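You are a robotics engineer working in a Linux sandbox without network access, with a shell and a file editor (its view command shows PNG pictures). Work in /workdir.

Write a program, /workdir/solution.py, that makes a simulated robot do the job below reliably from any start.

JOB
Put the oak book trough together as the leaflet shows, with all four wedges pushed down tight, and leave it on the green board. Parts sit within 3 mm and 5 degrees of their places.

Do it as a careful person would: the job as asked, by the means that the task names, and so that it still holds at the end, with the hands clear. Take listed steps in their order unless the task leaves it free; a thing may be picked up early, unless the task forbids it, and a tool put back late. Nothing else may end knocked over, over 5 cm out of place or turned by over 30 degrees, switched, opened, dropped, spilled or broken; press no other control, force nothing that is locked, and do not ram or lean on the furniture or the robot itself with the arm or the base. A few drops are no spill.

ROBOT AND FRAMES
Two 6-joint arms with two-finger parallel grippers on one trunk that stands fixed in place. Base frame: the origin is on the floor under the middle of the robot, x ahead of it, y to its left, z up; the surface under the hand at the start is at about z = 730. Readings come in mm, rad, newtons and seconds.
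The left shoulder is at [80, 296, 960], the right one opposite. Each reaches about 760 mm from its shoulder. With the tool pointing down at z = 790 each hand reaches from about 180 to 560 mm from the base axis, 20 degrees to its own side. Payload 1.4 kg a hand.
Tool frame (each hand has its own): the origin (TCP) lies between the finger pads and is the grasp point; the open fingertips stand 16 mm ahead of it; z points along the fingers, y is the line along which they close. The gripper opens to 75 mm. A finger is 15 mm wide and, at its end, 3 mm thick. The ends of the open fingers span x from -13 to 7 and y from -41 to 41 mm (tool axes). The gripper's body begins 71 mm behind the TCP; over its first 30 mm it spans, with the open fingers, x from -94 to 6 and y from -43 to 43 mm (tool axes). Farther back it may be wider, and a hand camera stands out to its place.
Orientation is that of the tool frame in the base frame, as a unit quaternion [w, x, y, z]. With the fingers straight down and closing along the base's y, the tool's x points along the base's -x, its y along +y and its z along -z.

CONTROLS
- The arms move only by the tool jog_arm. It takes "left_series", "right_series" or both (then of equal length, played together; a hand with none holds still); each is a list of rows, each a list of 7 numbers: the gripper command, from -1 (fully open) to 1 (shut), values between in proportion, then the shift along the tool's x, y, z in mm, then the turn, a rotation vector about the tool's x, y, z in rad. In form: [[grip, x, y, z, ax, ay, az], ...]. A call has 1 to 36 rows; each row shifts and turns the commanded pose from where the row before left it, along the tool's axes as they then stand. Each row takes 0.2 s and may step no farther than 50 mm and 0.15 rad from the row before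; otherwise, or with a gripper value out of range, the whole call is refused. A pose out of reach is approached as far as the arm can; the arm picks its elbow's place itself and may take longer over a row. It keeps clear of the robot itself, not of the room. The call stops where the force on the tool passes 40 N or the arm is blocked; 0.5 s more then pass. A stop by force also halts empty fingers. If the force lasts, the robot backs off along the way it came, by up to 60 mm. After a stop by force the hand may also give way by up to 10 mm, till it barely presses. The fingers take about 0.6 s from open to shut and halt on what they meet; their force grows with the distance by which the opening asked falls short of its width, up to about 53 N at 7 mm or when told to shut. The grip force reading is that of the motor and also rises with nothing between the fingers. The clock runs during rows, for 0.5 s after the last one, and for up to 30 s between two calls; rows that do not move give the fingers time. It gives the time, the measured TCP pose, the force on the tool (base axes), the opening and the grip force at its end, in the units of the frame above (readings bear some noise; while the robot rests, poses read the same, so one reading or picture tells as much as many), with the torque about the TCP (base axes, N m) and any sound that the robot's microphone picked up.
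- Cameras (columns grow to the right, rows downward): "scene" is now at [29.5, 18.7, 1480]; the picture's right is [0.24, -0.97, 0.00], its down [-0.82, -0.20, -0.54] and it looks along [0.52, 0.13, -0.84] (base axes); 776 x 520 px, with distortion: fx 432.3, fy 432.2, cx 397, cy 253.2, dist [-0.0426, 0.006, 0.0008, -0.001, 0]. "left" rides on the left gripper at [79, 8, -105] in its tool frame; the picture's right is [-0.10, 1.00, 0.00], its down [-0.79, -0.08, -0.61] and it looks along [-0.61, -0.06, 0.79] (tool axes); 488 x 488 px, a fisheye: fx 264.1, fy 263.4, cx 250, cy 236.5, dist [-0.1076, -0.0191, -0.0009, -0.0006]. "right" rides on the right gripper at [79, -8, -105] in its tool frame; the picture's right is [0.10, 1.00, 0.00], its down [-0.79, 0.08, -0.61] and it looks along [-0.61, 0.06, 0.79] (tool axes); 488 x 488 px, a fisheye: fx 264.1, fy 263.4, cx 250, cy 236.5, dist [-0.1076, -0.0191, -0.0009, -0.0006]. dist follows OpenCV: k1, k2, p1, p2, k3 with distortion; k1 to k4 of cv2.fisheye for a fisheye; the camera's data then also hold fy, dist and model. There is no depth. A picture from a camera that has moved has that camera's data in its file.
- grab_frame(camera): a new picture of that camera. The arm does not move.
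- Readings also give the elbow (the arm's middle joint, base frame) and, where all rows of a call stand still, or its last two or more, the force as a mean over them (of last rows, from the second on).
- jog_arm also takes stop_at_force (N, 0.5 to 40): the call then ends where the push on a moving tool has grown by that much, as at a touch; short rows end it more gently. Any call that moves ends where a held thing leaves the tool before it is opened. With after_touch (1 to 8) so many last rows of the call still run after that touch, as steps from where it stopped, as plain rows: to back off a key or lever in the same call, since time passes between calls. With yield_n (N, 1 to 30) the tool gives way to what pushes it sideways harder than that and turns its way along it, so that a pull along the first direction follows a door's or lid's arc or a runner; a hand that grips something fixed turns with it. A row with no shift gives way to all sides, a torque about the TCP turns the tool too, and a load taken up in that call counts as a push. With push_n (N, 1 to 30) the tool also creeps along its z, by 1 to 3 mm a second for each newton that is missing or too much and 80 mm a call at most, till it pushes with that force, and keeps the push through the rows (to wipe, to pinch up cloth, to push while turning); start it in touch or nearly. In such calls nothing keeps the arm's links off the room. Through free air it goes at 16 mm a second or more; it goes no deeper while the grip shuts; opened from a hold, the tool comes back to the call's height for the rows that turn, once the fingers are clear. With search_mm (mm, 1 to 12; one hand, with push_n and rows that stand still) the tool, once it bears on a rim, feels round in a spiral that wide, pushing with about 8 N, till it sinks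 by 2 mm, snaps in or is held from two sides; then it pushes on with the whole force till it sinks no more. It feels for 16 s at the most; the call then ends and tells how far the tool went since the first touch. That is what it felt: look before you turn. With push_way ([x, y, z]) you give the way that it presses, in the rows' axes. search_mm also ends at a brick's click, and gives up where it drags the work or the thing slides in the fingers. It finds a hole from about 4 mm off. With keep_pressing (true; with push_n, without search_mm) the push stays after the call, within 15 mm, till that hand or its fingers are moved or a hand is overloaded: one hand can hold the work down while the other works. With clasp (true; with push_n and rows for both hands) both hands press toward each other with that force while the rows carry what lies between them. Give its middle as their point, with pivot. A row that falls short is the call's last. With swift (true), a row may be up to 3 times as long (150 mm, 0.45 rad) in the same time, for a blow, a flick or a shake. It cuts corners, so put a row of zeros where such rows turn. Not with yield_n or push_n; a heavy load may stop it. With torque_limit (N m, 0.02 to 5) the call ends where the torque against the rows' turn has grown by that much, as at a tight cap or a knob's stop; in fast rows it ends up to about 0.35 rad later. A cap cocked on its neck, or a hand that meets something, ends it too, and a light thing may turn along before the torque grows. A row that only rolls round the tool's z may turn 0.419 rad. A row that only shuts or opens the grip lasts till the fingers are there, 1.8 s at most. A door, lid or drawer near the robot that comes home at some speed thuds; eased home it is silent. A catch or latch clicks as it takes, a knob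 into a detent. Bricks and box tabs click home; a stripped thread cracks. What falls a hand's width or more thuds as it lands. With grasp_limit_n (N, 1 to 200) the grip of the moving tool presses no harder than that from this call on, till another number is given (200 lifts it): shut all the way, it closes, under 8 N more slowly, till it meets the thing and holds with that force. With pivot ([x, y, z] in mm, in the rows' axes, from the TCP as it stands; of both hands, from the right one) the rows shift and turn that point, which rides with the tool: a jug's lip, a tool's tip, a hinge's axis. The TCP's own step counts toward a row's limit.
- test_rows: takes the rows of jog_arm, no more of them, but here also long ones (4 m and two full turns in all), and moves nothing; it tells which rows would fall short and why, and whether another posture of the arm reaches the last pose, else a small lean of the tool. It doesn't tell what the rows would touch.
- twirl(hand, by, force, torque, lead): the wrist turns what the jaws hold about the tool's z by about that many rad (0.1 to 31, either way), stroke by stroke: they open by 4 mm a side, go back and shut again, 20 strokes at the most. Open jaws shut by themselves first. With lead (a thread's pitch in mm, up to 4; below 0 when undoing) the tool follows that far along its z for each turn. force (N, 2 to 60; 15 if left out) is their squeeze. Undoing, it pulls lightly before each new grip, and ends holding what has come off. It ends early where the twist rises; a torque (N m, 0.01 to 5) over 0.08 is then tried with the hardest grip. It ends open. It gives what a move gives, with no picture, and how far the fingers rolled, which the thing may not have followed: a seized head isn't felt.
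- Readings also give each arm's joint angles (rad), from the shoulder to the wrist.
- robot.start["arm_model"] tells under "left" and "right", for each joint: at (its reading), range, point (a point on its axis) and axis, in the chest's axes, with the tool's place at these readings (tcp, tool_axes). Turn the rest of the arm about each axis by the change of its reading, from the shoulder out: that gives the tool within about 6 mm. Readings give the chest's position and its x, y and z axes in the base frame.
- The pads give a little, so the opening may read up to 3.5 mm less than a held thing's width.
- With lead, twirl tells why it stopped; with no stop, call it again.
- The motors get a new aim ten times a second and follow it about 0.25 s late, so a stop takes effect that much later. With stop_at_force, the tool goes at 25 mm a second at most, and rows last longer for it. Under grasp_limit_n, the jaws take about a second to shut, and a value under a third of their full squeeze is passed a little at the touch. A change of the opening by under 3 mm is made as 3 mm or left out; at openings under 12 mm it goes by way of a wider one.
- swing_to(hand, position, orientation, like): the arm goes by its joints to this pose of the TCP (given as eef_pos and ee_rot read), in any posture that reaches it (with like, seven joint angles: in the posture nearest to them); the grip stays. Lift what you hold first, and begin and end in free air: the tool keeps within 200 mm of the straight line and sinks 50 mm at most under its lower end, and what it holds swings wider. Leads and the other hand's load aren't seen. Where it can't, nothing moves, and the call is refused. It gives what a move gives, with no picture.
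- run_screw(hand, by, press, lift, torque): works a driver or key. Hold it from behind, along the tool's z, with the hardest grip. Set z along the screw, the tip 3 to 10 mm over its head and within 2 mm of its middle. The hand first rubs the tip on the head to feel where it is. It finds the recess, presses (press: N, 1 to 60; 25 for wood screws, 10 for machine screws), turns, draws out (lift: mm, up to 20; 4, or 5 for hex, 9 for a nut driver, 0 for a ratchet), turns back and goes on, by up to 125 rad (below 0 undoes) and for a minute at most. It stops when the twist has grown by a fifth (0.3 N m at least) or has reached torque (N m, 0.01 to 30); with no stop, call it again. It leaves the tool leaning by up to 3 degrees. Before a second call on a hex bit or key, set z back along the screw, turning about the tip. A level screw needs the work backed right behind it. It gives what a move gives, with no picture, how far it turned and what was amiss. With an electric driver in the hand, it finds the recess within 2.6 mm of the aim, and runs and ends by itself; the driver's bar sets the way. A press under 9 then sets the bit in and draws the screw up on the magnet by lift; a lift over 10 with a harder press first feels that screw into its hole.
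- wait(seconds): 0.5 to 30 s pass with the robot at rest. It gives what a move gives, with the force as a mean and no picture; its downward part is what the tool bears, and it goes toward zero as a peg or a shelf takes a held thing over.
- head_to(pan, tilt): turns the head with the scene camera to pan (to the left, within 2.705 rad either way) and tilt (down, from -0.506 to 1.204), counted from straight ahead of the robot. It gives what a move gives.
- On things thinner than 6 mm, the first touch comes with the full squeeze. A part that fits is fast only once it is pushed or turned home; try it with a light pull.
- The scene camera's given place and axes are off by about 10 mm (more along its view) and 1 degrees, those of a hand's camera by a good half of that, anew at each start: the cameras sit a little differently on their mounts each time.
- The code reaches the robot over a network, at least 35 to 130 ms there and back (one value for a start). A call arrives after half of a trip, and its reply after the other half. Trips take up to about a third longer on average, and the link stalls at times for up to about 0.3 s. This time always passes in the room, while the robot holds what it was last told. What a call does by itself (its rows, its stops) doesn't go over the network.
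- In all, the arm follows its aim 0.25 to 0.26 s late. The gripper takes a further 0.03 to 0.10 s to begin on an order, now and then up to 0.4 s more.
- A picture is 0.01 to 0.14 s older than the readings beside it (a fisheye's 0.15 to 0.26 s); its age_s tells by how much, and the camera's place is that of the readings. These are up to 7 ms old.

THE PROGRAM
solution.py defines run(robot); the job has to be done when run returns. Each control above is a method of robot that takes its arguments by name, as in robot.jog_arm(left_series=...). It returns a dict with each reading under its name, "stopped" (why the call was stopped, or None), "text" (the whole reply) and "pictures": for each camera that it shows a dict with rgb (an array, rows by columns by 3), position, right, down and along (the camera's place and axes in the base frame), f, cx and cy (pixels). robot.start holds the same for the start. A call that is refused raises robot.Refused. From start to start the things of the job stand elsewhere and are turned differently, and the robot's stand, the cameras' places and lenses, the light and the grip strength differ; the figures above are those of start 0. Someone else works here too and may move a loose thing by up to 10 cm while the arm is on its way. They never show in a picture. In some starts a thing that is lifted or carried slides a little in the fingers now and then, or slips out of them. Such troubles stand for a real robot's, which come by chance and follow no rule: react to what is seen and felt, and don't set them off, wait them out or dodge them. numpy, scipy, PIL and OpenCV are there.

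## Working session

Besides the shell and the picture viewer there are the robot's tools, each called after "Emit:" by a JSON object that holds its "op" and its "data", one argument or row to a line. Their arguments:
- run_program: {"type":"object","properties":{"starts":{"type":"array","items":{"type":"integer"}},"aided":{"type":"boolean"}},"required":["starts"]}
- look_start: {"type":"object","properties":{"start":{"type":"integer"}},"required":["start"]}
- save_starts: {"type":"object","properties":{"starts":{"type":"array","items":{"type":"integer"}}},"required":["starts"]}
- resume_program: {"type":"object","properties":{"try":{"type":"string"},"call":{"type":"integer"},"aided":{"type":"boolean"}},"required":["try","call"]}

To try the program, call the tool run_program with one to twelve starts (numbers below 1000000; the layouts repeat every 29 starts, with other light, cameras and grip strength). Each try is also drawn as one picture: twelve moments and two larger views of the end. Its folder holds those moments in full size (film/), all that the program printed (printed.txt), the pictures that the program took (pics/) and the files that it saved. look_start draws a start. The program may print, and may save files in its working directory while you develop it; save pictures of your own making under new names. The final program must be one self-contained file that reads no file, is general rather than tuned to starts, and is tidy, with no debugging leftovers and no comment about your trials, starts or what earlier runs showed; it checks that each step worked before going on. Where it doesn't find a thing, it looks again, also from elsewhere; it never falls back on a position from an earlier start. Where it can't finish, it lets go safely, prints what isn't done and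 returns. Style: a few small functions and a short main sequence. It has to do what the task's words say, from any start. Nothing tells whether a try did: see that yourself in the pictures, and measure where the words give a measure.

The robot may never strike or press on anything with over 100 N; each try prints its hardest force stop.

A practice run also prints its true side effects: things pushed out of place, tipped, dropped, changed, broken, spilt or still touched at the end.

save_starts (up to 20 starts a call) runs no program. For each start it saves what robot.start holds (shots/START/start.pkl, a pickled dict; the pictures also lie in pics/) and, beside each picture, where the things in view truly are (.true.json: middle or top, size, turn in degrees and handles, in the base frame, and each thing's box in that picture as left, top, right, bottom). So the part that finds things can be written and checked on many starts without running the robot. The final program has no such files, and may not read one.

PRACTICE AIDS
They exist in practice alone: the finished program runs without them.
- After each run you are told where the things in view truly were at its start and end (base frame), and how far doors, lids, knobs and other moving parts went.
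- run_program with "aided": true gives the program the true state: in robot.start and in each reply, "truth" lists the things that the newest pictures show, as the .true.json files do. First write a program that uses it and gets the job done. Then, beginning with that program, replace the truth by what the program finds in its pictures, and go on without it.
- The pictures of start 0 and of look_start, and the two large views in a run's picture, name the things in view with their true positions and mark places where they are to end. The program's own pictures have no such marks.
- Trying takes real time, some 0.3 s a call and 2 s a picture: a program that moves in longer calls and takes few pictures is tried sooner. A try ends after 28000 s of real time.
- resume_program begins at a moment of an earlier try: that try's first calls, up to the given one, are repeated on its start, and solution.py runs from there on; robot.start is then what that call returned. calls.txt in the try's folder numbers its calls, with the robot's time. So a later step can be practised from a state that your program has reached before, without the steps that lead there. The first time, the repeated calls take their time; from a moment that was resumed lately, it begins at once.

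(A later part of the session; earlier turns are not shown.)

```bash
cd /workdir/src; cat f_find.py g_move.py
```

```text
# ---------------------------------------------------------------- finding things with no first guess

LIES = {
    "shelf": [shift(z=9), shift(z=29) @ spin(Y, 90)],
    "rail": [shift(z=22), shift(z=9) @ spin(Y, 90)],
    "end": [np.eye(4), pose((0, 65, 9), X * np.pi / 2), pose((0, -65, 9), -X * np.pi / 2)],
    "block": [np.eye(4)],
    "wedge": [np.eye(4), pose((-32, 0, 3.8), Y * np.pi / 2), *(shift(0, 32 * s, 4.8) @ spin(X, 86.8 * s) for s in (1, -1))],
}
# Where to look, in the board's axes: on it, and beside it clear of its edge's shadow.
REGION = np.vstack([box(range(-160, 161, 4), range(-376, 377, 4), [0]),
                    *(box(range(-160, 161, 4), side * np.arange(400, 461, 4), [TABLE_Z - BOARD_Z]) for side in (1, -1))])


def flat(T):
    """The pose on the board under pose T, with the same heading."""
    return shift(*T[:2, 3], BOARD_Z) @ spin(Z, heading(T))


def plane_map(view, colour, centre, blockers):
    """How well each spot on the board's plane, 2 mm apart, shows a material; what is known to hide it counts as not."""
    corner = np.array([centre[0] - 400, centre[1] - 700, BOARD_Z])
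    spots = corner + 2.0 * np.stack([*np.mgrid[:400, :700], np.zeros((400, 700))], -1)
    pixels, inside = view.project(spots)
    like = (likeness(view.sample(pixels), colour) * inside).astype(np.float32)
    eye = view.camera.at
    for thing in blockers:
        for corners in thing.shape.pieces:
            points = apply(thing.T, corners)
            if points[:, 2].max() < eye[2] - 10:
                shadow = eye + (points - eye) * ((eye[2] - BOARD_Z) / (eye[2] - points[:, 2:]))
                cv2.fillConvexPoly(like, cv2.convexHull(((shadow - corner)[:, 1::-1] / 2).round().astype(np.int32)), 0)
    return cv2.GaussianBlur(like, (0, 0), 0.8), corner


def guesses(view, part, lie, like, corner, region):
    """The likeliest poses of a part that lies in the given way, by its outline in a plane map."""
    shape, eye = part.shape, view.camera.at
    some, middle = slice(None, None, max(1, len(shape.points) // 110)), apply(lie, shape.corners.mean(0))

    def at(points, values=like):
        shadow = eye[:2] + (points[..., :2] - eye[:2]) * ((eye[2] - BOARD_Z) / (eye[2] - points[..., 2:]))
        cells = ((shadow - corner[:2]) / 2 + 0.5).astype(int)
        return values[cells[..., 0].clip(0, like.shape[0] - 1), cells[..., 1].clip(0, like.shape[1] - 1)]
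    places = region + [0, 0, middle[2]]
    places = places[(at(places) > 0.5) & (at(places, cv2.blur(like, (61, 61))) < 0.85)]
    results, widest = [], 180 if part.name in ("end", "wedge") else 90
    for yaw in np.arange(-widest, widest, 600 / np.ptp(shape.corners, axis=0).max()):
        T = spin(Z, yaw) @ pose(-middle) @ lie
        likely = places[at(places[:, None] + 0.8 * apply(T, shape.corners[::2])).mean(1) > 0.6]
        points, a, b = apply(T, shape.points[some]), shape.side_a[some] @ T[:3, :3].T, shape.side_b[some] @ T[:3, :3].T
        outline = ((eye - likely) @ a.T > 0) != ((eye - likely) @ b.T > 0)
        edge = likely[:, None] + points
        score = ((at(edge - 2.5 * (a + b)) - at(edge + 3.5 * (a + b))) * outline).sum(1) / outline.sum(1)
        results += [(score[k], pose(likely[k]) @ T) for k in np.argsort(-score)[:20]]
    best = []
    for _, T in sorted(results, key=lambda r: -r[0])[:200]:
        if len(best) < 4 and all(np.abs(apply(T, shape.corners) - apply(B, shape.corners)).max() > 15 for B in best):
            best.append(T)
    return best


def search(bench, view, part):
    """Looks for a part where it was or in a seat close by, then round there, then all over. Gives whether it was found."""
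    others = [p for p in bench.parts if p not in part.family()]
    known = [p for p in others if p.found > 0.6 or (p in bench.wedges and p.parent in others and p.parent.found > 0.6)] + bench.blockers()
    before, small, region = part.T, part in bench.wedges, apply(bench.board.T, REGION)
    seats = [host.T @ seat @ shift(z=up) for host, seat in bench.seats(part) if small for up in (0, 15)]
    free = [T for T in seats if T[2, 3] > BOARD_Z and all(norm(w.at - T[:3, 3]) > 25 for w in bench.wedges if w in known)]

    def within(mm):
        yield from [before] + [T for T in free if norm((T - before)[:2, 3]) < mm]
        if mm > 45:
            like, corner = plane_map(view, "drab" if small else part.shape.colour, bench.board.at, known)
            for lie in [inv(flat(before)) @ before] * (part in bench.bars and bool(part.children)) + LIES[part.name]:
                yield from guesses(view, part, lie, like, corner, region[norm(region - before[:3, 3], axis=1) < mm])
    part.rest()
    for mm, least in ((45, 0.65 if small and part in bench.joints else 0.88), (170, 0.76), (np.inf, 0.85 if small else 0.7)):
        part.found = best_fit([view], [part], part, within(mm), 3, known + part.family()[1:], [(6, 4, 3, 2, 2)], enough=0.9)
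        if part.found > least:
            part.place(part.T @ spin(Z, 180 * (small and abs(heading(inv(before) @ part.T)) > 90)))
            return True
    part.place(before)
    part.found = 0
    return False


def rejoin(bench):
    """Works out from where the parts are which of them are joined."""
    bench.joints = {}
    for part in bench.parts:
        for host, seat in bench.seats(part):
            _, low, high = PLAY["slot" if part in bench.wedges else "loose"]
            off = misfit(part, host.T @ seat, PIVOTS[part.name])
            if np.abs(off - off.clip(low, high)).max() < 5:
                bench.joints[part] = host, seat
    bench.tight = [w for w in bench.tight if bench.host(w) in bench.bars]
    bench.relink()


def find_board(bench, view):
    like, corner = plane_map(view, "green", (480, 0), [])
    results = []
    for yaw in range(-30, 31, 2):
        stencil = np.zeros((360, 480), np.float32)
        for grow, value in ((25, -1), (0, 1)):
            corners = apply(spin(Z, yaw), box((-165 - grow, 165 + grow), (-380 - grow, 380 + grow), [0]))
            cv2.fillConvexPoly(stencil, cv2.convexHull((corners[:, 1::-1] / 2 + (240, 180)).astype(np.int32)), value)
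        score = cv2.filter2D(like, -1, stencil, borderType=cv2.BORDER_CONSTANT) / (stencil > 0).sum()
        cell = np.unravel_index(score.argmax(), score.shape)
        results.append((score.max(), pose(corner + 2 * np.r_[cell, 0]) @ spin(Z, yaw)))
    score, T = max(results, key=lambda r: r[0])
    bench.board.place(T)
    bench.board.rest()
    freedom = {bench.board: bench.board.freedom(20), bench.head: bench.head.freedom(20)}
    return score > 0.4 and fit([view], [bench.board], freedom, bench.blockers(), (16,) + FINE) > 0.5


def locate_hand(bench, hand):
    """Finds how the camera sits on the gripper from the fingers in its picture, then the hand's true pose from the board and the parts."""
    view = bench.view(hand.camera)
    seeds = [hand.T @ pose(off) @ inv(hand.T) @ hand.camera.T for off in (0 * X, 7 * X, -7 * X, 7 * Z, -7 * Z, 6 * Y, -6 * Y)]
    if best_fit([view], list(hand.fingers.values()), hand.camera, seeds, 1, [hand.palm], enough=0.92) < 0.6:
        return False
    seeds = [moved(hand.T, np.r_[0, 0, 0, 0.07 * axis]) for axis in (0 * Y, Y, -Y, X, -X, Z, -Z)]
    if best_fit([view], [bench.board] + bench.parts, hand, seeds, 2.5, bench.blockers()) < 0.6:
        return False
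    hand.learn(True)
    return True


# ---------------------------------------------------------------- moving about

# Room that is left to the leaflet behind the board and to other things beside it, in the board's axes.
SURROUNDS = Shape([box((190, 600), (-900, 900), (0, 280)), box((100, 600), (-900, -515), (0, 220))], pitch=50)
# The robot's trunk and shoulders, which it will not take its hands near.
TRUNK = Shape([box((-200, 172), (-412, 412), (600, 868))] + [box((-20, 140), (y - 70, y + 70), (600, 985)) for y in (300, -300)], pitch=50)
DETOURS = sorted(box((0, -50, -120), (0, 45, 110), (0, 30, 70, 120, 190)), key=norm)


def clearance(bench, hand, T, opening=None, skip=(), alone=False):
    """The smallest gap (mm) between anything else and the hand with what it carries, at tool pose T."""
    centres, radii = hand.balls(T, hand.opening if opening is None else opening)
    as_read = links(hand.side, joints_for(hand.side, inv(hand.base) @ T)[0] - hand.offsets)[-1]
    gaps = [(TRUNK.distance(apply(as_read @ inv(T), centres)) - radii).min() - 3]
    parts = [p for p in bench.parts if p not in skip]
    gaps.append((centres[:, 2] - np.where(radii > 0, radii, -12)).min() - BOARD_Z)
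    carried = [p for p in parts if p in hand.family()]
    for part in carried:
        points = apply(T @ inv(hand.T) @ part.T, part.shape.points[::7])
        centres, radii = np.vstack([centres, points]), np.r_[radii, 0.025 * norm(points - T[:3, 3], axis=1)]
        gaps.append(points[:, 2].min() + 12 - BOARD_Z)
    gaps.append((SURROUNDS.distance(apply(inv(bench.board.T), centres)) - radii).min())
    gaps += [(p.shape.distance(apply(inv(p.T), centres)) - radii).min() for p in parts if p not in carried]
    if not alone:
        theirs, their_radii = hand.other.balls(hand.other.T, hand.other.opening)
        gaps.append((cdist(centres, theirs) - radii[:, None] - their_radii).min() - 5)
    return min(gaps)


def ease(bench, hand, poses, opening=None, skip=()):
    """Ratings of the hand's reach and room at these poses: 1 or more is ample, below 0 it cannot be there."""
    yield from (hand.joints(T)[1] / 0.25 for T in poses)
    yield from (clearance(bench, hand, T, opening, skip, True) / 10 for T in poses)


def choose(options, ratings):
    """The first of the options whose ratings are all ample, else the one whose worst is best; and that rating."""
    best = None, -np.inf
    for option in options:
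        worst = 1
        for rating in ratings(option):
            worst = min(worst, rating)
            if worst < best[1] + 0.05:
                break
        else:
            best = option, worst
            if worst > 0.95:
                break
    return best


def detours(hand, T):
    """Joint angles at pose T and round it: nearer to the robot, out to the hand's own side and higher up."""
    around = [hand.joints(pose(offset * (1, hand.sign, 1)) @ T)[0] for offset in DETOURS]
    return around[:1] + [q.clip(LOW + (0.1, 0.1, 0.62, 0.1, 0.1, 0.1), HIGH - 0.1) for q in around[1:]]


def leg(hand, start, end):
    """Joint angles from one posture to another, a row's step apart."""
    change = gap(hand.pose_at(start), hand.pose_at(end))
    count = int(max(norm(change[:3]) / 25, norm(change[3:]) / 0.11, np.abs(end - start).max() / 0.1) + 0.99)
    return list(np.linspace(start, end, count + 1)[1:])


def travel(bench, hand, goal):
    """Takes the hand to a pose by the shortest way that is free."""
    ends = [(P[:3, 3], clearance(bench, hand, P)) for P in (hand.T, goal)]
    if hand.joints(goal)[1] < 0 or ends[1][1] < -12:
        raise Trouble(f"the {hand.name} cannot reach its place")
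    least = min(5, *(room for _, room in ends)) - 3
    stops = detours(hand, hand.T) + detours(hand, goal)
    places, last = np.array([hand.pose_at(q)[:3, 3] for q in stops]), len(DETOURS)

    def rate(i, j):
        path = [stops[i]] + leg(hand, stops[i], stops[j])
        halves = [q for a, b in zip(path, path[1:]) for q in ((a + b) / 2, b)]
        for P in map(hand.pose_at, halves[2::5] + halves):
            wanted = min(20, *(room + 0.3 * norm(P[:3, 3] - at) - 2 for at, room in ends))
            yield (clearance(bench, hand, P) - least) / (wanted - least)
    worst = functools.cache(lambda i, j: min(rate(i, j), default=1))
    routes = sorted(([0, i, last + j, last] for i in range(last) for j in range(last)), key=lambda r: norm(np.diff(places[r], axis=0), axis=1).sum())
    route, rating = choose(routes, lambda r: itertools.chain([worst(*r[:2]), worst(*r[2:])], rate(*r[1:3])))
    if rating < 0:
        raise Trouble(f"the {hand.name} has no free way")
    hand.follow([q for i, j in zip(route, route[1:]) for q in leg(hand, stops[i], stops[j])] or [hand.q])


def make_way(bench, hand, goal):
    """Moves the hand aside where the other hand, with its load, would come too near it at that goal."""
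    other, now = hand.other, hand.other.T

    def ratings(q):
        for T in (goal, now):
            other.place(T)
            room = clearance(bench, hand, hand.pose_at(q))
            other.place(now)
            yield room / 20
    if min(ratings(hand.q)) < 1:
        travel(bench, hand, hand.pose_at(choose(detours(hand, hand.T), ratings)[0]))


def park(bench, hand):
    travel(bench, hand, shift(290, 440 * hand.sign, 1000) @ tool(-45 * hand.sign, 25))


def viewpoints(bench):
    """Pictures of the board: from the head, then from each empty hand held over it."""
    yield bench.view(bench.head.camera)
    for y, hand in itertools.product((200, 0), bench.hands):
        if not hand.load:
            places = [bench.board.T @ shift(x, hand.sign * (y - nearer), 190) @ tool(0, -10) for nearer in (0, 70, -70, -140, 140) for x in (0, -60, -120)]
            place, rating = choose(places, lambda T: ease(bench, hand, [T]))
            if rating > 0.3:
                travel(bench, hand, place)
                bench.look(hand)
                yield bench.views[0]
                park(bench, hand)


def find_again(bench):
    """Finds the lost parts, and any others that are not where they were thought to be."""
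    for view in viewpoints(bench):
        bench.relink()
        loose = sorted((p for p in bench.parts if p.lineage()[-1] in bench.parts), key=lambda p: len(p.lineage()))
        fit([view], loose, {p: p.freedom(2) for p in loose}, bench.blockers() + [p for p in bench.parts if p not in loose], FINE[2:])
        doubted = [p for p in loose if p in bench.lost or (p.found < 0.75 and p.in_view > 25 and not view.fisheye)]
        for part in doubted:
            part.found = 0
        bench.lost = [p for p in doubted if not search(bench, view, p)]
        if not bench.lost:
            return rejoin(bench)
    raise Trouble(f"the {bench.lost[0].name} was not found")


def survey(bench):
    """Finds the board, the parts and the hands."""
    for hand in bench.hands:
        hand.glide(shift(z=1000 - hand.at[2]) @ hand.T, 25)
        bench.board.place(shift(450, 50, BOARD_Z))
        park(bench, hand)
    for pan, tilt in ((None, None), (0, 1.0), (0.4, 1.0), (-0.4, 1.0)):
        if tilt:
            bench.robot.head_to(pan=pan, tilt=tilt)
            bench.head.place(camera_pose(bench.robot.grab_frame(camera="scene")["pictures"]["scene"]))
        view = bench.view(bench.head.camera)
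        if find_board(bench, view):
            break
    else:
        raise Trouble("the green board was not found")
    bench.lost = [p for p in (*bench.bars, *bench.ends, bench.block) if not search(bench, view, p)]
    things = [bench.board] + bench.parts
    fit([view], things, {t: t.freedom(2) for t in things} | {bench.head: bench.head.freedom(20)}, bench.blockers(), FINE[2:])
    for hand in bench.hands:
        for yaw in (45, 25, 60):
            if locate_hand(bench, hand):
                break
            travel(bench, hand, shift(310, 380 * hand.sign, 980) @ tool(-yaw * hand.sign, 10))
        else:
            raise Trouble(f"the {hand.name}'s camera does not make out the board")
    if bench.lost:
        find_again(bench)
    bench.ends.sort(key=lambda end: -end.at[1])
```

```bash
cd /workdir/src; cat h_grip.py
```

```text
# ---------------------------------------------------------------- taking, carrying and letting go

# Each part's width between fingers that close along its x, y or z, and the room left on either side as they come and go.
WIDTHS = {"shelf": (58, 0, 18), "rail": (18, 0, 44), "end": (0, 18, 0), "block": (0, 44, 0), "wedge": (7.6, 12.3, WEDGE_LENGTH)}
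ROOM = {"shelf": 8.5, "rail": 11, "end": 14, "block": 12, "wedge": 7}
# An upright wedge is held low down to hand it over, and by its head to drive it on the left (1) or right (-1).
LOW_GRASP = shift(0, -7, 42.5) @ tool(-90, -45)
HEAD_GRASP = {side: shift(0, 11 * side, 66) @ tool(-90 * side, 45) for side in (1, -1)}


def width_at(part, grasp):
    return WIDTHS[part.name][np.abs(grasp[:3, 1]).argmax()]


def opening_for(part, grasp):
    return width_at(part, grasp) + 2 * ROOM[part.name]


def grasps(hand, part):
    """Tool poses, in the part's axes, in which the hand can hold it as it lies."""
    up = part.T[2, :3]
    if part.name == "end":
        return [shift(-18, 0, 98) @ tool(0, pitch) for pitch in (35, 20, 50)] * bool(up[2] > 0.7)
    if part.name == "block":
        return [shift(-55, 0, 24) @ tool(0, pitch) for pitch in (30, 15, 45)]
    if part.name == "wedge":
        return [spin(Z, turn) @ LOW_GRASP for turn in (0, 180)] if up[2] > 0.7 else pinches(part, 22, (0, 180), (0, 20, -20))
    places = {"left": (0, -25), "right": (-25, -50)}[hand.side]
    return [spin(Y, 0 if up[2] > 0.7 else -90) @ shift(0, y, 9) @ tool(-90 * hand.sign, pitch) for y in places for pitch in (28, 40, 15)]


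def pinches(wedge, along, yaws, pitches):
    """Grasps with the fingertips on a wedge that lies flat, so far from its tip; at yaw 0 they close across it."""
    up = wedge.T[2, :3]
    across = np.cross(up, Z) / norm(np.cross(up, Z))
    lying = pose((0, 0, along), np.column_stack([np.cross(across, up), across, up]))
    return [lying @ shift(z=abs(pitch) / 9) @ tool(yaw, pitch) @ shift(z=-12.5) for pitch in pitches for yaw in yaws]


def rough_grasps(hand, part):
    """Grasps that will do to move a part elsewhere."""
    if part.name != "wedge":
        return grasps(hand, part)
    if part.T[2, 2] > 0.7:
        return [shift(z=50) @ tool(yaw, pitch) for pitch in (0, 30, -30, 55, -55) for yaw in (0, 90, 180, 270)]
    return [g for along, yaws in ((32, (0, 180, 90, 270)), (12, (0, 180)), (52, (0, 180))) for g in pinches(part, along, yaws, (0, 25, -25, 42, -42))]


def backed(part, T, mm):
    """Tool pose T, drawn back from a part. From a bar it goes straight up, which keeps the camera off an end that stands by."""
    return shift(z=mm) @ T if part.name in BODY else T @ shift(z=-mm)


def best_grasp(bench, hand, part, T, options=None):
    """The easiest grasp on the part, were it at pose T, and its rating."""
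    def ratings(grasp):
        return ease(bench, hand, [backed(part, T @ grasp, mm) for mm in (0, 30, 65)], opening_for(part, grasp), part.family())
    return choose(options or grasps(hand, part), ratings)


def off_by(hand, T):
    miss = gap(hand.T, T)
    return norm(np.r_[miss[:3], 50 * miss[3:]])


def gauge(bench, wedge):
    """Finds in the last picture how deep a wedge sits in its slot. Mainly its two ends show that, so each depth is tried."""
    bar, seat = bench.joints[wedge]
    others = [p for p in bench.parts if p is not wedge] + bench.blockers()

    def hits_less_misses(T):
        wedge.place(T)
        fit(bench.views, [wedge], {wedge: wedge.freedom()}, others, FINE[-2:])
        return (2 * wedge.found - 1) * wedge.in_view
    hits_less_misses(max((bar.T @ slot_of(bar.name, np.sign(seat[1, 3]), depth) for depth in np.arange(TIGHT + 1, 8, -1.5)), key=hits_less_misses))


def come_near(bench, hand, part, grasp):
    """Brings the open hand in front of its grasp on a part, and makes sure of the part from there.

    From afar a hand arrives a good way off, most of all the first time, and a loose part may have been moved.
    So the hand first stops where it has room for both."""
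    before, front, room = part.T, inv(part.T) @ backed(part, part.T @ grasp, 65), 14 if hand.width else 40
    top = 0 if part.parent else corners_of(bench, part, part.T)[:, 2].max() + 16
    first, _ = choose(detours(hand, part.T @ front), lambda q: np.divide([hand.pose_at(q)[2, 3] - top, clearance(bench, hand, hand.pose_at(q))], room))
    for k in range(4):
        travel(bench, hand, part.T @ front if k else hand.pose_at(first))
        hand.set_opening(opening_for(part, grasp))
        bench.look(hand)
        if part in bench.wedges and bench.host(part) in bench.bars:
            gauge(bench, part)
        elif part.found < 0.75 and not part.parent:
            search(bench, bench.views[0], part)
        if norm(gap(before, part.T)[3:]) > 0.6:
            raise Trouble(f"the {part.name} lies otherwise than it did")
        if part.found > 0.5 and off_by(hand, part.T @ front) < 22:
            return
    raise Trouble(f"the {part.name} is not where it was", part)


def take(bench, hand, part, grasp):
    """Closes the hand on a part; `grasp` is the tool's pose in the part's axes."""
    come_near(bench, hand, part, grasp)
    within = 1 if part.name == "wedge" else 1.6
    for back in (25, 0, 0, 0):
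        goal, seen_at = backed(part, part.T @ grasp, back), part.at
        if off_by(hand, goal) < 1.5 * within:
            break
        if off_by(hand, goal) > 12:
            hand.glide(backed(part, goal, 4), 12 if back else 6)
        hand.settle(goal, 3 if back else within)
        bench.look(hand)
        if norm(part.at - seen_at) > 12 or (part.found < 0.5 and (back or part not in bench.wedges)):
            raise Trouble(f"the {part.name} has moved", part)
    hand.set_opening(0)
    hand.width = width_at(part, grasp)
    if abs(hand.opening + 1 - hand.width) > 3:
        raise Trouble(f"the {hand.name} missed the {part.name}", part)
    hand.load, hand.hold, hand.standing, hand.firm, part.handled = part, apply(inv(part.T), hand.at), True, False, True
    bench.relink()


def carry_to(hand, T):
    """The tool pose that brings the hand's load to pose T."""
    return T @ inv(hand.load.T) @ hand.T


def has_dropped(hand):
    return hand.load and hand.opening < hand.width - 4.5


def check_hold(hand):
    """Makes sure that the hand still has its load. A hold that has gone bad is told once: it still serves to put the load down."""
    part = hand.load
    if has_dropped(hand):
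        raise Trouble(f"the {hand.name} has lost the {part.name}", part)
    if hand.hold is None or hand.firm:
        return
    if share_found(part.family())[0] < 0.4 or (part.name == "end" and norm(apply(part.T, hand.hold) - hand.at) > 14):
        hand.hold = None
        raise Trouble(f"the {part.name} has slid in the {hand.name}", part)


def lift(bench, hand, mm):
    hand.standing = False
    hand.glide(shift(z=mm) @ hand.T, 8)
    bench.look(hand)
    check_hold(hand)


def release(bench, hand):
    """Opens the hand and draws it back."""
    part, hand.load = hand.load, None
    hand.follow([hand.q])
    hand.set_opening(hand.width + 2 * ROOM[part.name])
    bench.relink()
    hand.glide(backed(part, hand.T, 45))
    bench.look(hand)


def corners_of(bench, part, T):
    """The corners of a part and of what hangs on it, were it at pose T."""
    return np.vstack([apply(T @ inv(part.T) @ p.T, p.shape.corners) for p in part.family() if p in bench.parts])


def resting(bench, part, T):
    """Pose T, tipped about its x axis till a bar that sticks out of it touches the board too."""
    if bench.shelf not in part.family()[1:] or bench.ends[1] in part.family():
        return T
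    edge = T @ shift(y=-END_HALF)
    _, y, z = apply(inv(edge), corners_of(bench, part, T)).T
    return edge @ pose(turn=X * np.min(z[y < -100] / -y[y < -100])) @ inv(edge) @ T


def on_board(bench, points):
    return (np.abs(apply(inv(bench.board.T), points)[:, :2]) < (162, 375)).all()


def spots(bench, part, yaws):
    """Places on the board for a part: where it is, then the others from the nearest on."""
    places = [bench.board.T @ shift(x, y) @ spin(Z, yaw) for x in range(-90, 91, 15) for y in range(-340, 261, 20) for yaw in yaws]
    places.sort(key=lambda T: norm(T[:2, 3] - part.at[:2]) + 3 * abs(heading(inv(flat(part.T)) @ T)))
    return [T for T in [flat(part.T)] + places if on_board(bench, corners_of(bench, part, T))]


def stand(bench, hand, T):
    """Sets the load on the board at pose T and keeps hold of it."""
    if not hand.standing or norm(hand.load.at - T[:3, 3]) > 5:
        if hand.standing:
            lift(bench, hand, 8)
        travel(bench, hand, shift(z=7) @ carry_to(hand, T))
        bench.look(hand)
        check_hold(hand)
        hand.glide(shift(z=1) @ carry_to(hand, T), 3)
        hand.standing = True
    hand.glide(carry_to(hand, T), 3)
    bench.look(hand)


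def put_down(bench, hand, T):
    stand(bench, hand, T)
    if bench.shelf in hand.load.family()[1:]:
        stand(bench, hand, resting(bench, hand.load, flat(hand.load.T)))
    release(bench, hand)


def bring_nearer(bench, mover, grasp, hand, part):
    """The mover puts a part where the hand can get at it."""
    if mover.load:
        set_aside(bench, mover)
    lie = inv(flat(part.T)) @ part.T
    take(bench, mover, part, grasp)

    def ratings(T):
        yield from ease(bench, mover, [carry_to(mover, T)], mover.opening + 17)
        yield 1.3 * best_grasp(bench, hand, part, T)[1]
    yaws = range(0, 360, 45) if part in bench.wedges else (0, -12, -24)
    put_down(bench, mover, choose([T @ lie for T in spots(bench, part, yaws)], ratings)[0])
    park(bench, mover)


def fetch(bench, hand, part):
    """Takes a part. Where the hand cannot get at it well, it is first put in a better place."""
    if hand.load is part:
        return
    if hand.load:
        set_aside(bench, hand)
    grasp, rating = best_grasp(bench, hand, part, part.T)
    if rating < 0.4 and part not in bench.joints and part is not bench.host(bench.shelf):
        ways = [(*best_grasp(bench, mover, part, part.T, rough_grasps(mover, part)), mover) for mover in (hand.other, hand)]
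        rough, better, mover = max(ways, key=lambda way: way[1])
        if better > max(rating + 0.2, -0.3):
            bring_nearer(bench, mover, rough, hand, part)
            grasp, rating = best_grasp(bench, hand, part, part.T)
    if rating < -0.3:
        raise Trouble(f"the {hand.name} cannot get at the {part.name}", part)
    take(bench, hand, part, grasp)


def set_aside(bench, hand):
    """Puts the hand's load down on the nearest free place; a wedge well away from the rest, as it may topple."""
    part, small = hand.load, hand.load in bench.wedges

    def ratings(T):
        if small:
            yield min(p.shape.distance(apply(inv(p.T), T[None, :3, 3]))[0] for p in bench.parts if p is not part) / 70
        yield from ease(bench, hand, [backed(part, carry_to(hand, T), mm) for mm in (0, 45)], hand.opening + 20)
    if not hand.standing:
        lie = min(LIES[part.name], key=lambda L: max((L @ inv(part.T) @ hand.T)[2, 2], -0.55))
        places = [resting(bench, part, T @ lie) for T in spots(bench, part, range(0, 360, 45) if small else (0, -20, 20))]
        stand(bench, hand, choose(places, ratings)[0])
    if bench.shelf in part.family()[1:]:
        stand(bench, hand, resting(bench, part, flat(part.T)))
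    release(bench, hand)
```

```bash
cd /workdir/src; cat i_join.py j_wedge.py z_main.py
```

```text
# ---------------------------------------------------------------- tenons into mortises

# How far off a nose may be as it is led in, and at first (mm, degrees).
TENON_AIM, WEDGE_AIM, ROUGH_AIM = np.array([(0.9, 1.1, 0.9, 1.8, 1.2, 1.8), (0.6, 1.2, 0.8, 2.2, 1.8, 1.8), (3, 3, 3, 1.3, 1.3, 1.3)])
# Where a nose is aimed in one attempt after the other: across the board's length and square to that (mm).
ASIDES = np.array([(0, 0), (0, 0), (-1.4, 0), (0, 1.6), (1.4, 0), (0, -1.6)])


def feed(bench, hands, target, nose, aside, slide=None):
    """Tries to lead the nose of the first hand's load into its hole while the second holds against it; gives whether it is in.

    `target(depth)` is the load's pose that many mm in. A miss along `slide` has to be taken out by force."""
    hand, part = hands[0], hands[0].load
    axis, within, eyes = (-Z, WEDGE_AIM, hands) if part in bench.wedges else (Y, TENON_AIM, (*hands, bench.head))
    off, strain, waiting = pose(aside[0] * X + aside[1] * np.cross(X, axis)), 0, within + np.r_[2 * np.abs(axis), 0, 0, 0]

    def aim(depth, within, tries):
        hand.settle(carry_to(hand, target(depth) @ off), within, apply(part.T, nose), part.T[:3, :3], tries)

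    def miss_at(depth, off):
        bench.look(*eyes)
        check_hold(hand)
        miss = misfit(part, target(depth) @ off, nose)
        if norm(miss[:3]) > 45:
            raise Trouble(f"the hole for the {part.name} is not where it was")
        return miss
    for k in range(6):
        miss = miss_at(-3, off)
        if (np.abs(miss) < waiting).all():
            break
        if norm(miss[:3]) > 12:
            hand.glide(carry_to(hand, target(-8)), 4)
        if slide is None:
            aim(-3, ROUGH_AIM, 3)
        elif k:
            strain -= 0.25 * np.clip(miss[:3] @ slide, -3, 3)
            brace(hands, apply(part.T, nose), strain * part.T[:3, :3] @ slide)
            glide({h: h.T for h in hands}, 12)
        aim(-3, 0.8 * waiting, 6)
    lead = hand.lead.copy()  # what is learnt in contact does not hold in free air
    aim(3.5, within, 5)
    hand.lead = lead
    for newtons in (2, 3.5, 5):
        push(hands, apply(part.T, nose), newtons * part.T[:3, :3] @ axis, 2.2 if part in bench.wedges else 1.5)
        miss = miss_at(0, np.eye(4))[:3]
        depth, beside = miss @ axis, np.abs(miss - axis * (miss @ axis))
        if not 0 < depth < 3.5 or (beside > 2.5 * within[:3]).any():
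            break
    let_up(hands)
    if depth > 3.5 and norm(beside) < 9:
        return True
    aim(-6, ROUGH_AIM, 3)
    return False


def tipped(T, degrees):
    """An end at pose T, tipped about the outer edge of its feet."""
    return T @ shift(y=END_HALF) @ spin(X, degrees) @ shift(y=-END_HALF)


def bring_together(bench, part):
    """With the part in the right hand and the left end in the left, takes both to where they can be joined and wedged."""
    (left, right), end = bench.hands, bench.ends[0]
    work = [p for p in bench.parts if p in end.family()]

    def held(T):
        return tipped(T, -4) if part.name == "end" else resting(bench, end, T)

    def approach(T):
        way = [(0, ENTRY + y) for y in (18, -54, 40, 0, -18, -36)] + [(50, ENTRY + 40), (100, ENTRY + 40)] * (part.name == "rail")
        return [carry_to(right, held(T) @ seat_of(part.name) @ shift(-x, -y)) for x, y in way]

    def ratings(T):
        yield 1 if on_board(bench, apply(T @ seat_of(part.name), part.shape.corners)) else -1
        if part.name == "end":
            for hand, kind in itertools.product(bench.hands, MORTISE):
                yield from ease(bench, hand, wedge_poses(T @ seat_of(kind), kind, hand.sign)[hand is left:], 22, work + [part])
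        else:
            yield from (max(r, 0.6) for r in ease(bench, left, wedge_poses(T @ spin(X, 6) @ seat_of(part.name), part.name, 1), 22, work + [part]))
        yield from ease(bench, right, approach(T), skip=work)
        yield from ease(bench, left, [carry_to(left, held(T))], skip=[part])
    site, rating = choose(spots(bench, end, (0, -10, 10, -20)), ratings)
    if rating < 0:
        raise Trouble(f"there is no room to put the {part.name} on")
    make_way(bench, right, carry_to(left, held(site)))
    stand(bench, left, held(site))
    travel(bench, right, approach(flat(end.T))[0])


def start_bar(bench, bar):
    """Starts the shelf's or the rail's tenon in the left end. At the touch, the shoulder's play lets it stray to the back."""
    def target(depth):
        return bench.ends[0].T @ seat_of(bar.name) @ shift(y=depth - ENTRY)
    if not any(feed(bench, bench.hands[::-1], target, (0, TIP, 0), aside - (0.7, 0)) for aside in ASIDES):
        raise Trouble(f"the {bar.name} does not enter")


def level(bench):
    """The left hand tips the left end till the bars' free tips stand a little higher than in the finished trough."""
    left, end = bench.left, bench.ends[0]
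    for _ in range(5):
        bench.look(*bench.hands, bench.head)
        low = min(apply(bar.T, (0, -TIP, 0))[2] - BOARD_Z - MORTISE[bar.name][1] for bar in bench.bars)
        if 6 < low < 17:
            return
        tilt = np.degrees(end.T[2, 1] + (low - 11) / 283)
        left.settle(carry_to(left, tipped(flat(end.T), tilt)), (2.5, 2.5, 2.5, 0.5, 0.5, 0.5), end.at, tries=4)


def stray(bar, end):
    """How far beyond its play a tenon that has entered seems to lie from the middle of its mortise: an error of seeing."""
    off = apply(inv(end.T) @ bar.T, (0, sunk(bar, end, -1) / 2 - TIP, 0))[[0, 2]] - MORTISE[bar.name]
    return (off - off.clip(-0.6, 0.6)).clip(-1.5, 1.5)


def start_end(bench, end):
    """Starts the right end on both tenons: held aslant, it takes up the one that hangs lower first."""
    host, asides = bench.ends[0], {bar: itertools.cycle(ASIDES @ [(1.1, -1.1), (1, 1)]) for bar in bench.bars}

    def slanted(depth):
        lead = -10 if len(out) == 2 else np.clip(8 - depth, 0, 13)
        mouth = pose(apply(bar.T, (0, depth - TIP, 0)), host.T[:3, :3])
        return mouth @ pose(turn=np.cross(way, Y) * lead / (way @ way)) @ shift(-x, -END_HALF, -z)
    for _ in range(9):
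        out = [bar for bar in bench.bars if sunk(bar, end, -1) < 3]
        if not out:
            return
        if len(out) == 2:
            level(bench)
        bar = min(out, key=lambda b: misfit(b, host.T @ seat_of(b.name), (0, -TIP, 0))[2])
        other, (x, z) = bench.bars[bar is bench.shelf], MORTISE[bar.name]
        way = seat_of(other.name)[:3, 3] - seat_of(bar.name)[:3, 3]
        aside, slide = (next(asides[bar]), None) if other in out else (next(asides[bar]) - stray(other, end), way / norm(way))
        feed(bench, bench.hands[::-1], slanted, (x, END_HALF, z), aside, slide)
    raise Trouble("the right end does not take up both tenons")


def shortfall(bench, part):
    """How far a bar or the right end is from its shoulders."""
    if part in bench.bars:
        return ENTRY - sunk(part, bench.ends[0], 1)
    return ENTRY - min(sunk(bar, part, -1) for bar in bench.bars)


def press_home(bench, part):
    """Both hands slide the part up to its shoulders, pressing against each other as hard as it takes."""
    (left, right), end = bench.hands, bench.ends[0]
    site, tilt = flat(end.T), np.degrees(end.T[2, 1])
    x, z = MORTISE.get(part.name, (12, 72))
    newtons, short, right.standing = 1.5, shortfall(bench, part), False
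    for _ in range(14):
        wanted = max(short - 12, -3)
        T = tipped(site, tilt * max(wanted, 0) / ENTRY) if part.name == "end" else resting(bench, end, site)
        brace((right, left), apply(end.T, (x, -END_HALF, z)), newtons * T[:3, 1])
        glide({left: carry_to(left, T), right: carry_to(right, T @ seat_of(part.name) @ shift(y=-wanted))}, 4)
        bench.look(left, right)
        check_hold(right)
        before, short = short, shortfall(bench, part)
        if short < 0.8 or (short < 3 and before - short < 0.4 and newtons > 4.5):
            break
        newtons = np.clip(newtons + np.clip((short - wanted) / 4, -1, 2), 1, 12)
    right.standing = part.name == "end"
    let_up(bench.hands)
    bench.look(left, right)


def join(bench, part):
    """Puts the shelf, the rail or the right end onto what the left hand holds by the left end."""
    (left, right), end = bench.hands, bench.ends[0]
    fetch(bench, right, part)
    if part not in bench.joints and right.standing:
        lift(bench, right, 8 if part.name == "end" else 25)
    fetch(bench, left, end)
    if part not in bench.joints:
        bring_together(bench, part)
        try:
            (start_bar if part in bench.bars else start_end)(bench, part)
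        except Trouble:
            let_up(bench.hands)
            right.glide(carry_to(right, part.T @ shift(y=-30)), 5)
            raise
        bench.joints[part] = bench.seats(part)[0]
    press_home(bench, part)
    release(bench, right)
    if part.name == "end":
        bench.tight.clear()
        release(bench, left)


# ---------------------------------------------------------------- wedges


def wedge_poses(T, kind, side):
    """The tool poses that it takes to wedge a bar that lies at pose T."""
    tight = T @ slot_of(kind, side) @ HEAD_GRASP[side]
    return [T @ slot_of(kind, side, -30) @ shift(y=25 * side) @ HEAD_GRASP[side], tight, tight @ shift(z=-65)]


def move_block(bench, T):
    fetch(bench, bench.right, bench.block)
    put_down(bench, bench.right, T)


def draw_wedge(bench):
    """The right hand draws the nearest wedge from the block; it first turns the block its way where it has to."""
    right, block = bench.right, bench.block
    wedges = sorted((w for w in bench.wedges if bench.host(w) is block), key=lambda w: w.at[0])
    holds = [LOW_GRASP if side > 0 else HEAD_GRASP[side] for side in (1, -1) for bar in bench.bars if not bench.wedge_in(bar, side)]

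    def ratings(T):
        for wedge, grasp in zip(wedges, holds):
            P = T @ inv(block.T) @ wedge.T @ grasp
            yield from ease(bench, right, [P, P @ shift(z=-65), shift(z=40) @ P], 22, block.family())
    if min(ratings(block.T)) < 0.5:
        fetch(bench, right, block)
        if bench.block_home is None:
            bench.block_home = flat(block.T)
        place, _ = choose(spots(bench, block, (-8, -16, -24, -35, 0)),
                          lambda T: itertools.chain(ratings(T), ease(bench, right, [carry_to(right, T) @ shift(z=-back) for back in (0, 33)], 68)))
        move_block(bench, place)
    take(bench, right, wedges[0], holds[0])
    del bench.joints[wedges[0]]
    lift(bench, right, 40)


def lay_by(bench, bar):
    """The left hand lays the work down where it can get at the bar's left slot."""
    left, end = bench.left, bench.ends[0]

    def ratings(T):
        return ease(bench, left, wedge_poses(T @ inv(end.T) @ bar.T, bar.name, 1), 22, end.lineage()[-1].family())
    if left.load is end or min(ratings(end.T)) < 0.2:
        fetch(bench, left, end)
        place, _ = choose(spots(bench, end, (0, 10, 20)), lambda T: itertools.chain(
            (1.5 * r for r in ratings(resting(bench, end, T))), ease(bench, left, [carry_to(left, resting(bench, end, T))])))
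        put_down(bench, left, place)


def hand_over(bench, giver, taker):
    """The taker gets the wedge by its head, from whichever side the giver leaves free."""
    wedge, grasp = giver.load, HEAD_GRASP[taker.sign]
    holds = [spin(Z, turn) @ inv(wedge.T) @ giver.T for turn in (0, 180)]
    turns = [spin(Z, yaw) @ spin(axis, lean) for lean in (0, 35, -35, 70, -70) for axis in (X, Y)[not lean:] for yaw in (0, 20, -20, 50, -50, 90, -90)]
    places = [(bench.board.T @ shift(x, y, z) @ turn, hold) for turn in turns for z in (70, 110, 160)
              for hold in holds if hold[:3, 2] @ grasp[:3, 2] < 0.4
              for x in (-40, 0, -80, 40, -130) for y in (-100, -60, -140, -20, -180, 20, 60, -220)]

    def ratings(option):
        T, hold = option
        yield from ease(bench, giver, [T @ hold, T @ hold @ shift(z=-45)])
        yield from ease(bench, taker, [T @ grasp, T @ grasp @ shift(z=-65)], 22, [wedge])
    best, rating = choose(places, ratings)
    if rating < 0:
        raise Trouble("the wedge cannot be handed over as it is held", wedge)
    place, hold = best
    wedge.place(giver.T @ inv(hold))
    make_way(bench, taker, place @ hold)
    travel(bench, giver, place @ hold)
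    bench.look(giver)
    check_hold(giver)
    take(bench, taker, wedge, grasp)
    taker.standing = False
    release(bench, giver)


def pick_up(bench, hand, wedge):
    """The hand takes a loose wedge by its head if that stands on its tip within reach; else the other hand fetches it."""
    head = HEAD_GRASP[hand.sign]
    grasp, rating = best_grasp(bench, hand, wedge, wedge.T, [head, spin(Z, 180) @ head])
    if wedge.T[2, 2] > 0.7 and rating > 0.2:
        wedge.place(wedge.T @ grasp @ inv(head))
        take(bench, hand, wedge, head)
    else:
        hand = hand.other
        fetch(bench, hand, wedge)
    lift(bench, hand, 40)


def supply_wedge(bench, hand, bar):
    """Gets a wedge into the hand, held by its head: one that is already loose, else one from the block."""
    if hand.load in bench.wedges and off_by(hand, hand.load.T @ HEAD_GRASP[hand.sign]) > 15:
        set_aside(bench, hand)
    loose = [w for w in bench.wedges if w not in bench.joints]
    if not loose:
        draw_wedge(bench)
    if hand is bench.left and hand.load not in bench.wedges:
        lay_by(bench, bar)
    if not any(h.load in bench.wedges for h in bench.hands):
        pick_up(bench, hand, loose[0])
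    if hand.load not in bench.wedges:
        hand_over(bench, hand.other, hand)


def in_slot(bench, bar, side, depth):
    """The pose of a wedge that is so far down the bar's slot on that side."""
    return bar.T @ slot_of(bar.name, side, depth, ENTRY - sunk(bar, bench.ends[side < 0], side))


def start_wedge(bench, hand, bar):
    """Starts the wedge that the hand holds into the bar's slot on its side."""
    side, target = hand.sign, functools.partial(in_slot, bench, bar, hand.sign)
    make_way(bench, hand.other, carry_to(hand, target(-20)))
    travel(bench, hand, carry_to(hand, target(-30) @ shift(y=25 * side)))
    hand.firm = False
    bench.look(hand)
    check_hold(hand)
    hand.firm = True  # against the dark slot the wedge shows badly, so this last free view of it has to do
    hand.glide(carry_to(hand, target(-10) @ shift(y=4 * side)), 6)
    if not any(feed(bench, [hand], target, (0, 0, 0), aside * (0.8, side)) for aside in ASIDES):
        hand.glide(carry_to(hand, target(-25)), 5)
        raise Trouble("the wedge does not enter")
    bench.joints[hand.load] = bar, slot_of(bar.name, side)


def drive(bench, hand, bar):
    """Leads the held wedge down the outer side of its slot, then pushes it tight, a little toward the trough so as not to tip that."""
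    wedge, side, hand.firm = hand.load, hand.sign, True
    for k, newtons in enumerate((9, 14, 18, 14, 18)):
        axes = flat(bar.T)[:3, :3]
        if bench.height(wedge) > 8:
            if k:
                hand.glide(shift(z=4) @ hand.T)
            brace([hand], wedge.at, axes @ (0, 0.8 * side, -1.5))
            depths = np.arange(TIGHT, TIGHT - bench.height(wedge), -3)[::-1]
            hand.follow([hand.joints(carry_to(hand, in_slot(bench, bar, side, depth)))[0] for depth in depths])
            let_up([hand])
        push([hand], apply(wedge.T, (0, 0, 58)), newtons * axes @ (0, -0.14 * side, -1))
        bench.look(hand)
        check_hold(hand)
        if k and bench.height(wedge) < 1:
            break
    if bench.height(wedge) > 3:
        raise Trouble("the wedge does not go down")


def fasten(bench, hand, bar):
    """Wedges the bar tight on the hand's side."""
    wedge = bench.wedge_in(bar, hand.sign)
    if wedge:
        if hand.load:
            set_aside(bench, hand)
        take(bench, hand, wedge, HEAD_GRASP[hand.sign])
    else:
        supply_wedge(bench, hand, bar)
        start_wedge(bench, hand, bar)
    drive(bench, hand, bar)
    bench.tight.append(hand.load)
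    release(bench, hand)


# ---------------------------------------------------------------- the job


def open_steps(bench):
    """What is still to do, in the leaflet's order: words, function and arguments."""
    (left, right), (shelf, rail), right_end = bench.hands, bench.bars, bench.ends[1]
    order = [(shelf, None), (shelf, left), (rail, None), (rail, left), (right_end, None), (shelf, right), (rail, right)]
    if right_end in bench.joints:  # the left wedges work loose while the bars hang on them, so they get a second push
        order.sort(key=lambda step: step[1] is left)
    for part, hand in order:
        wedged = bench.wedge_in(part, 1) if part in bench.bars else any(bench.wedge_in(bar, -1) for bar in bench.bars)
        if hand and bench.wedge_in(part, hand.sign) not in bench.tight:
            yield f"wedging the {part.name} on the {hand.side}", fasten, hand, part
        elif not hand and (part not in bench.joints or (shortfall(bench, part) > 4 and not wedged)):
            yield f"putting the {part.name} on", join, part
    home = bench.block_home
    if home is not None and (norm(bench.block.at - home[:3, 3]) > 25 or abs(heading(inv(home) @ bench.block.T)) > 18):
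        yield "putting the wedge block back", move_block, home


def get_clear(bench, hand, keep=False):
    """Takes a hand away from the work. It keeps what it holds only if told to, and only in free air."""
    part = hand.load
    let_up(bench.hands)
    if has_dropped(hand):
        hand.load = None
        bench.lost.append(part)
        if part not in bench.joints:
            part.place(shift(z=BOARD_Z - corners_of(bench, part, part.T)[:, 2].min()) @ part.T)
        bench.relink()
    if hand.load in bench.joints:
        release(bench, hand)
    elif hand.load and (hand.standing or not keep):
        set_aside(bench, hand)
    elif not hand.load and clearance(bench, hand, hand.T) < 25:
        hand.set_opening(hand.opening + 14)
        hand.glide(hand.T @ shift(z=-40))
    park(bench, hand)


def recover(bench, afresh):
    """Clears the view and finds again what is not where it was thought to be."""
    for hand in sorted(bench.hands, key=lambda h: bool(h.load) and not has_dropped(h)):
        get_clear(bench, hand, keep=not afresh and hand.load in bench.wedges and hand.load not in bench.lost)
    find_again(bench)


def assemble(bench):
    """Does the open steps one after the other, and takes stock after any trouble."""
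    tries, troubled = collections.Counter(), False
    while steps := list(open_steps(bench)):
        words, step, *arguments = steps[0]
        tries[words] += 1
        if tries[words] > 8:
            raise Trouble(f"{words} fails again and again")
        try:
            if troubled:
                recover(bench, tries[words] > 3)
                troubled = False
                tries[words] -= 1
            else:
                step(bench, *arguments)
        except Trouble as trouble:
            print(f"While {words}: {trouble}")
            bench.lost += [trouble.part] * bool(trouble.part)
            troubled = True


def run(robot):
    bench = Bench(robot)
    try:
        survey(bench)
        assemble(bench)
    except (Trouble, robot.Refused) as trouble:
        print("Stopped:", trouble)
    for hand in (bench.right, bench.left):
        try:
            get_clear(bench, hand)
        except (Trouble, robot.Refused):
            hand.set_opening(75)
    print("Not done: " + "; ".join(words) if (words := [s[0] for s in open_steps(bench)]) else "The trough is together and wedged.")
```

```bash
cd /workdir; cat dev/hooks.py | head -150; grep -n "missed\|TROUBLE\|While" runs/038_start118/log.txt | head; ls runs | tail -15
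```

```text
# ======== DEV HOOKS
import sys, pickle, time as _time, base64 as _b64
_count=[0]; CAP=[1150,4]
class _Cap(Exception): pass
_look=Bench.look; _view=Bench.view; _views=[]
def _v(self,camera):
    r=self.robot.grab_frame(camera=camera.name); v=View(r["pictures"][camera.name],camera); _views.append(v)
    tr=r.get('truth') or []
    for t in (tr['things'] if isinstance(tr,dict) else tr):
        k=t['name']; c=np.array(t.get('centre',t.get('top')),float); old=_TR.setdefault(k,[])
        if not any(norm(c-o)<0.6 for o in old[-12:]):
            old.append(c); print(_count[0],_now(self),k,c,t.get('size'),t.get('yaw'),file=_TL,flush=True)
    if camera.name=='scene' and sys._getframe(1).f_code.co_name not in('look','<listcomp>'): pickle.dump((encode(self,([],{})),[('scene',{**v.lens,'rgb':cv2.imencode('.png',v.lens['rgb'])[1]})]),open('s%03d.pkl'%_count[0],'wb'))
    return v
_TR={}; _TL=open('truth.txt','w')
Bench.view=_v
_LOG=open('log.txt','w')
def log(*a): print(*a,file=_LOG,flush=True)
def _dump(self,tag=''):
    for v in _views:
        im=overlay(v,[self.board]+self.parts,self.blockers(),2)
        if v.fisheye: im=im[::-1,::-1]
        cv2.imwrite('v%03d_%s.jpg'%(_count[0],v.camera.name),im[:,:,::-1],[1,85])
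    _views.clear(); _count[0]+=1
def _now(b): return max(h.reply['time_s'] for h in b.hands)
def _l(self,*hands,**k):
    if _now(self)>CAP[0]: log('CAP'); raise _Cap()
    b={h:h.T for h in (*self.hands,self.head)}; state=encode(self,(hands,k)); t=_time.process_time(); s=_look(self,*hands,**k)
    pickle.dump((state,[(v.camera.name,{**v.lens,'rgb':cv2.imencode('.png',v.lens['rgb'])[1]}) for v in _views]),open('k%03d.pkl'%_count[0],'wb'))
    log('  look',_count[0],'t=%.0f'%_now(self),'(%.1fs)'%(_time.process_time()-t),'%.2f'%s,*[h.name[0]+str((gap(b[h],h.T)*[1,1,1,57,57,57]).round(1)) for h in hands],' '.join('%s%.2f/%d'%(p.name[0],p.found,p.in_view) for p in self.parts if p.in_view>10))
    _dump(self); return s
Bench.look=_l
def checkpoint(bench,name):
    bench.robot.wait(seconds=0.51)
    pickle.dump(encode(bench),open('cp_%s.pkl'%name,'wb'))
    log('checkpoint',name,'t=',_now(bench))
def restore(robot,blob):
    return decode(pickle.loads(_b64.b64decode(blob)),robot)[0]
_upd=Hand.update; _JL=open('joints.txt','w')
def _u(self,reply):
    _upd(self,reply); s=self.side
    print(s,reply['time_s'],*joints_for(s,self.aim)[0].round(5),*self.q.round(5),*reply[s+'_ft_force'],*reply[s+'_torque'],self.opening,reply[s+'_finger_force'],file=_JL,flush=True)
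    if 'text' in reply and any(w in reply['text'] for w in ('sound','click','thud','heard')): log('  SOUND',reply['time_s'],[l for l in reply['text'].split('\n') if any(w in l for w in ('sound','click','thud','heard'))])
Hand.update=_u
def _wrap(name):
    f=globals()[name]
    def g(*a,**k):
        log(name,*[x.name if isinstance(x,Thing) else x for x in a if isinstance(x,(Thing,int,float,str))]); return f(*a,**k)
    globals()[name]=g
for _n in ('take','lift','release','put_down','join','hand_over','lay_by','set_wedge','recover','park','fasten','draw_wedge','drive','start_wedge','level','start_end','set_aside','find_again','search','supply_wedge','move_block','bring_together','press_home'):
    if _n in globals(): _wrap(_n)
_feed=feed
def feed(b,hs,t,n,aside,slide=None):
    log('feed',hs[0].load.name,aside,n,'' if slide is None else 'second'); r=_feed(b,hs,t,n,aside,slide); log('  FED',hs[0].load.name,r); return r
_brace=brace
def brace(hs,p,f): log('    brace',f); _brace(hs,p,f)
_push=push
def push(hs,p,f,sway=0):
    h=hs[0]; a=apply(inv(h.T),p); b=apply(inv(hs[-1].T),p); _push(hs,p,f,sway); R=h.load.T[:3,:3].T
    log('    push %.1f'%norm(f),'moved',R@(apply(h.T,a)-p),R@(apply(hs[-1].T,b)-p) if len(hs)>1 else '')
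_choose=choose
def choose(o,r):
    t=_time.process_time(); x=_choose(o,r)
    if sys._getframe(2).f_code.co_name=='ratings' or (sys._getframe(1).f_code.co_name=='travel' and x[1]>0.9): return x
    log('  choose',sys._getframe(1).f_code.co_name,show(x[0]) if isinstance(x[0],np.ndarray) and x[0].shape==(4,4) else '','%.2f (%.1fs)'%(x[1],_time.process_time()-t)); return x
_misfit=misfit
def misfit(*a):
    m=_misfit(*a)
    if sys._getframe(1).f_code.co_name=='miss_at': log('    misfit',sys._getframe(1).f_locals['depth'],m)
    return m
def _state(b):
    o=[]
    for bar in b.bars:
        if bar in b.joints:
            o.append('%s L%.1f %s'%(bar.name[0],ENTRY-sunk(bar,b.ends[0],1),misfit(bar,b.ends[0].T@seat_of(bar.name),(0,-TIP,0))[[0,2]].round(1)))
            if b.ends[1] in b.joints or b.right.load is b.ends[1]: o.append('R%.1f'%(ENTRY-sunk(bar,b.ends[1],-1)))
    o+=['w%s%+d %.1f'%(bar.name[0],s,b.height(w)) for bar in b.bars for s in(1,-1) if (w:=b.wedge_in(bar,s))]
    return 'tilt %.1f '%np.degrees(b.ends[0].T[2,1])+' '.join(o)
_l0=Bench.look
def _l2(self,*e):
    s=_l0(self,*e)
    if self.shelf in self.joints and sys._getframe(1).f_code.co_name in('press_home','drive','release','level','start_wedge','come_near','miss_at'): log('      ',_state(self))
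    return s
Bench.look=_l2
_gauge=gauge
def gauge(b,w):
    _gauge(b,w); log('    gauge %.1f'%b.height(w),'%.2f/%d'%(w.found,w.in_view))
_search=search
def search(b,v,p):
    r=_search(b,v,p); log('    found',r,'%.2f'%p.found,show(p.T)); return r
_print=print; _tr=[0]
def print(*a,**k):
    _print(*a,**k)
    if not k:
        log('PRINT',*a)
        if str(a[0]).startswith('While'):
            _tr[0]+=1
            if _tr[0]>CAP[1]: raise _Cap()
def _cp(name):
    f=globals()[name]
    def g(b,*a):
        f(b,*a); _cp.n+=1; checkpoint(b,str(_cp.n))
    globals()[name]=g
_cp.n=0; _cp('join'); _cp('fasten')
_run=run
def run(robot):
    try: _run(robot)
    except _Cap: _print('cap')
_settle=Hand.settle
def _st(self,T,within,point=None,axes=np.eye(3),tries=8):
    t=self.reply['time_s']; tip=apply(inv(self.T),self.at if point is None else point); _settle(self,T,within,point,axes,tries)
    if sys._getframe(1).f_code.co_name=='aim':
        m=lever(apply(T,tip)-T[:3,3])@gap(T,self.T)
        log('    aim',sys._getframe(1).f_locals['depth'],'%.1f'%within[0],'%.0fs'%(self.reply['time_s']-t),np.r_[axes.T@m[:3],np.degrees(axes.T@m[3:])].round(1))
Hand.settle=_st
498:PRINT While wedging the shelf on the left: the left hand missed the wedge
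525:PRINT While wedging the shelf on the left: the left hand missed the wedge
037_start97
037_start98
037_start99
038_start109
038_start110
038_start111
038_start112
038_start113
038_start114
038_start115
038_start116
038_start117
038_start118
038_start119
038_start120
```

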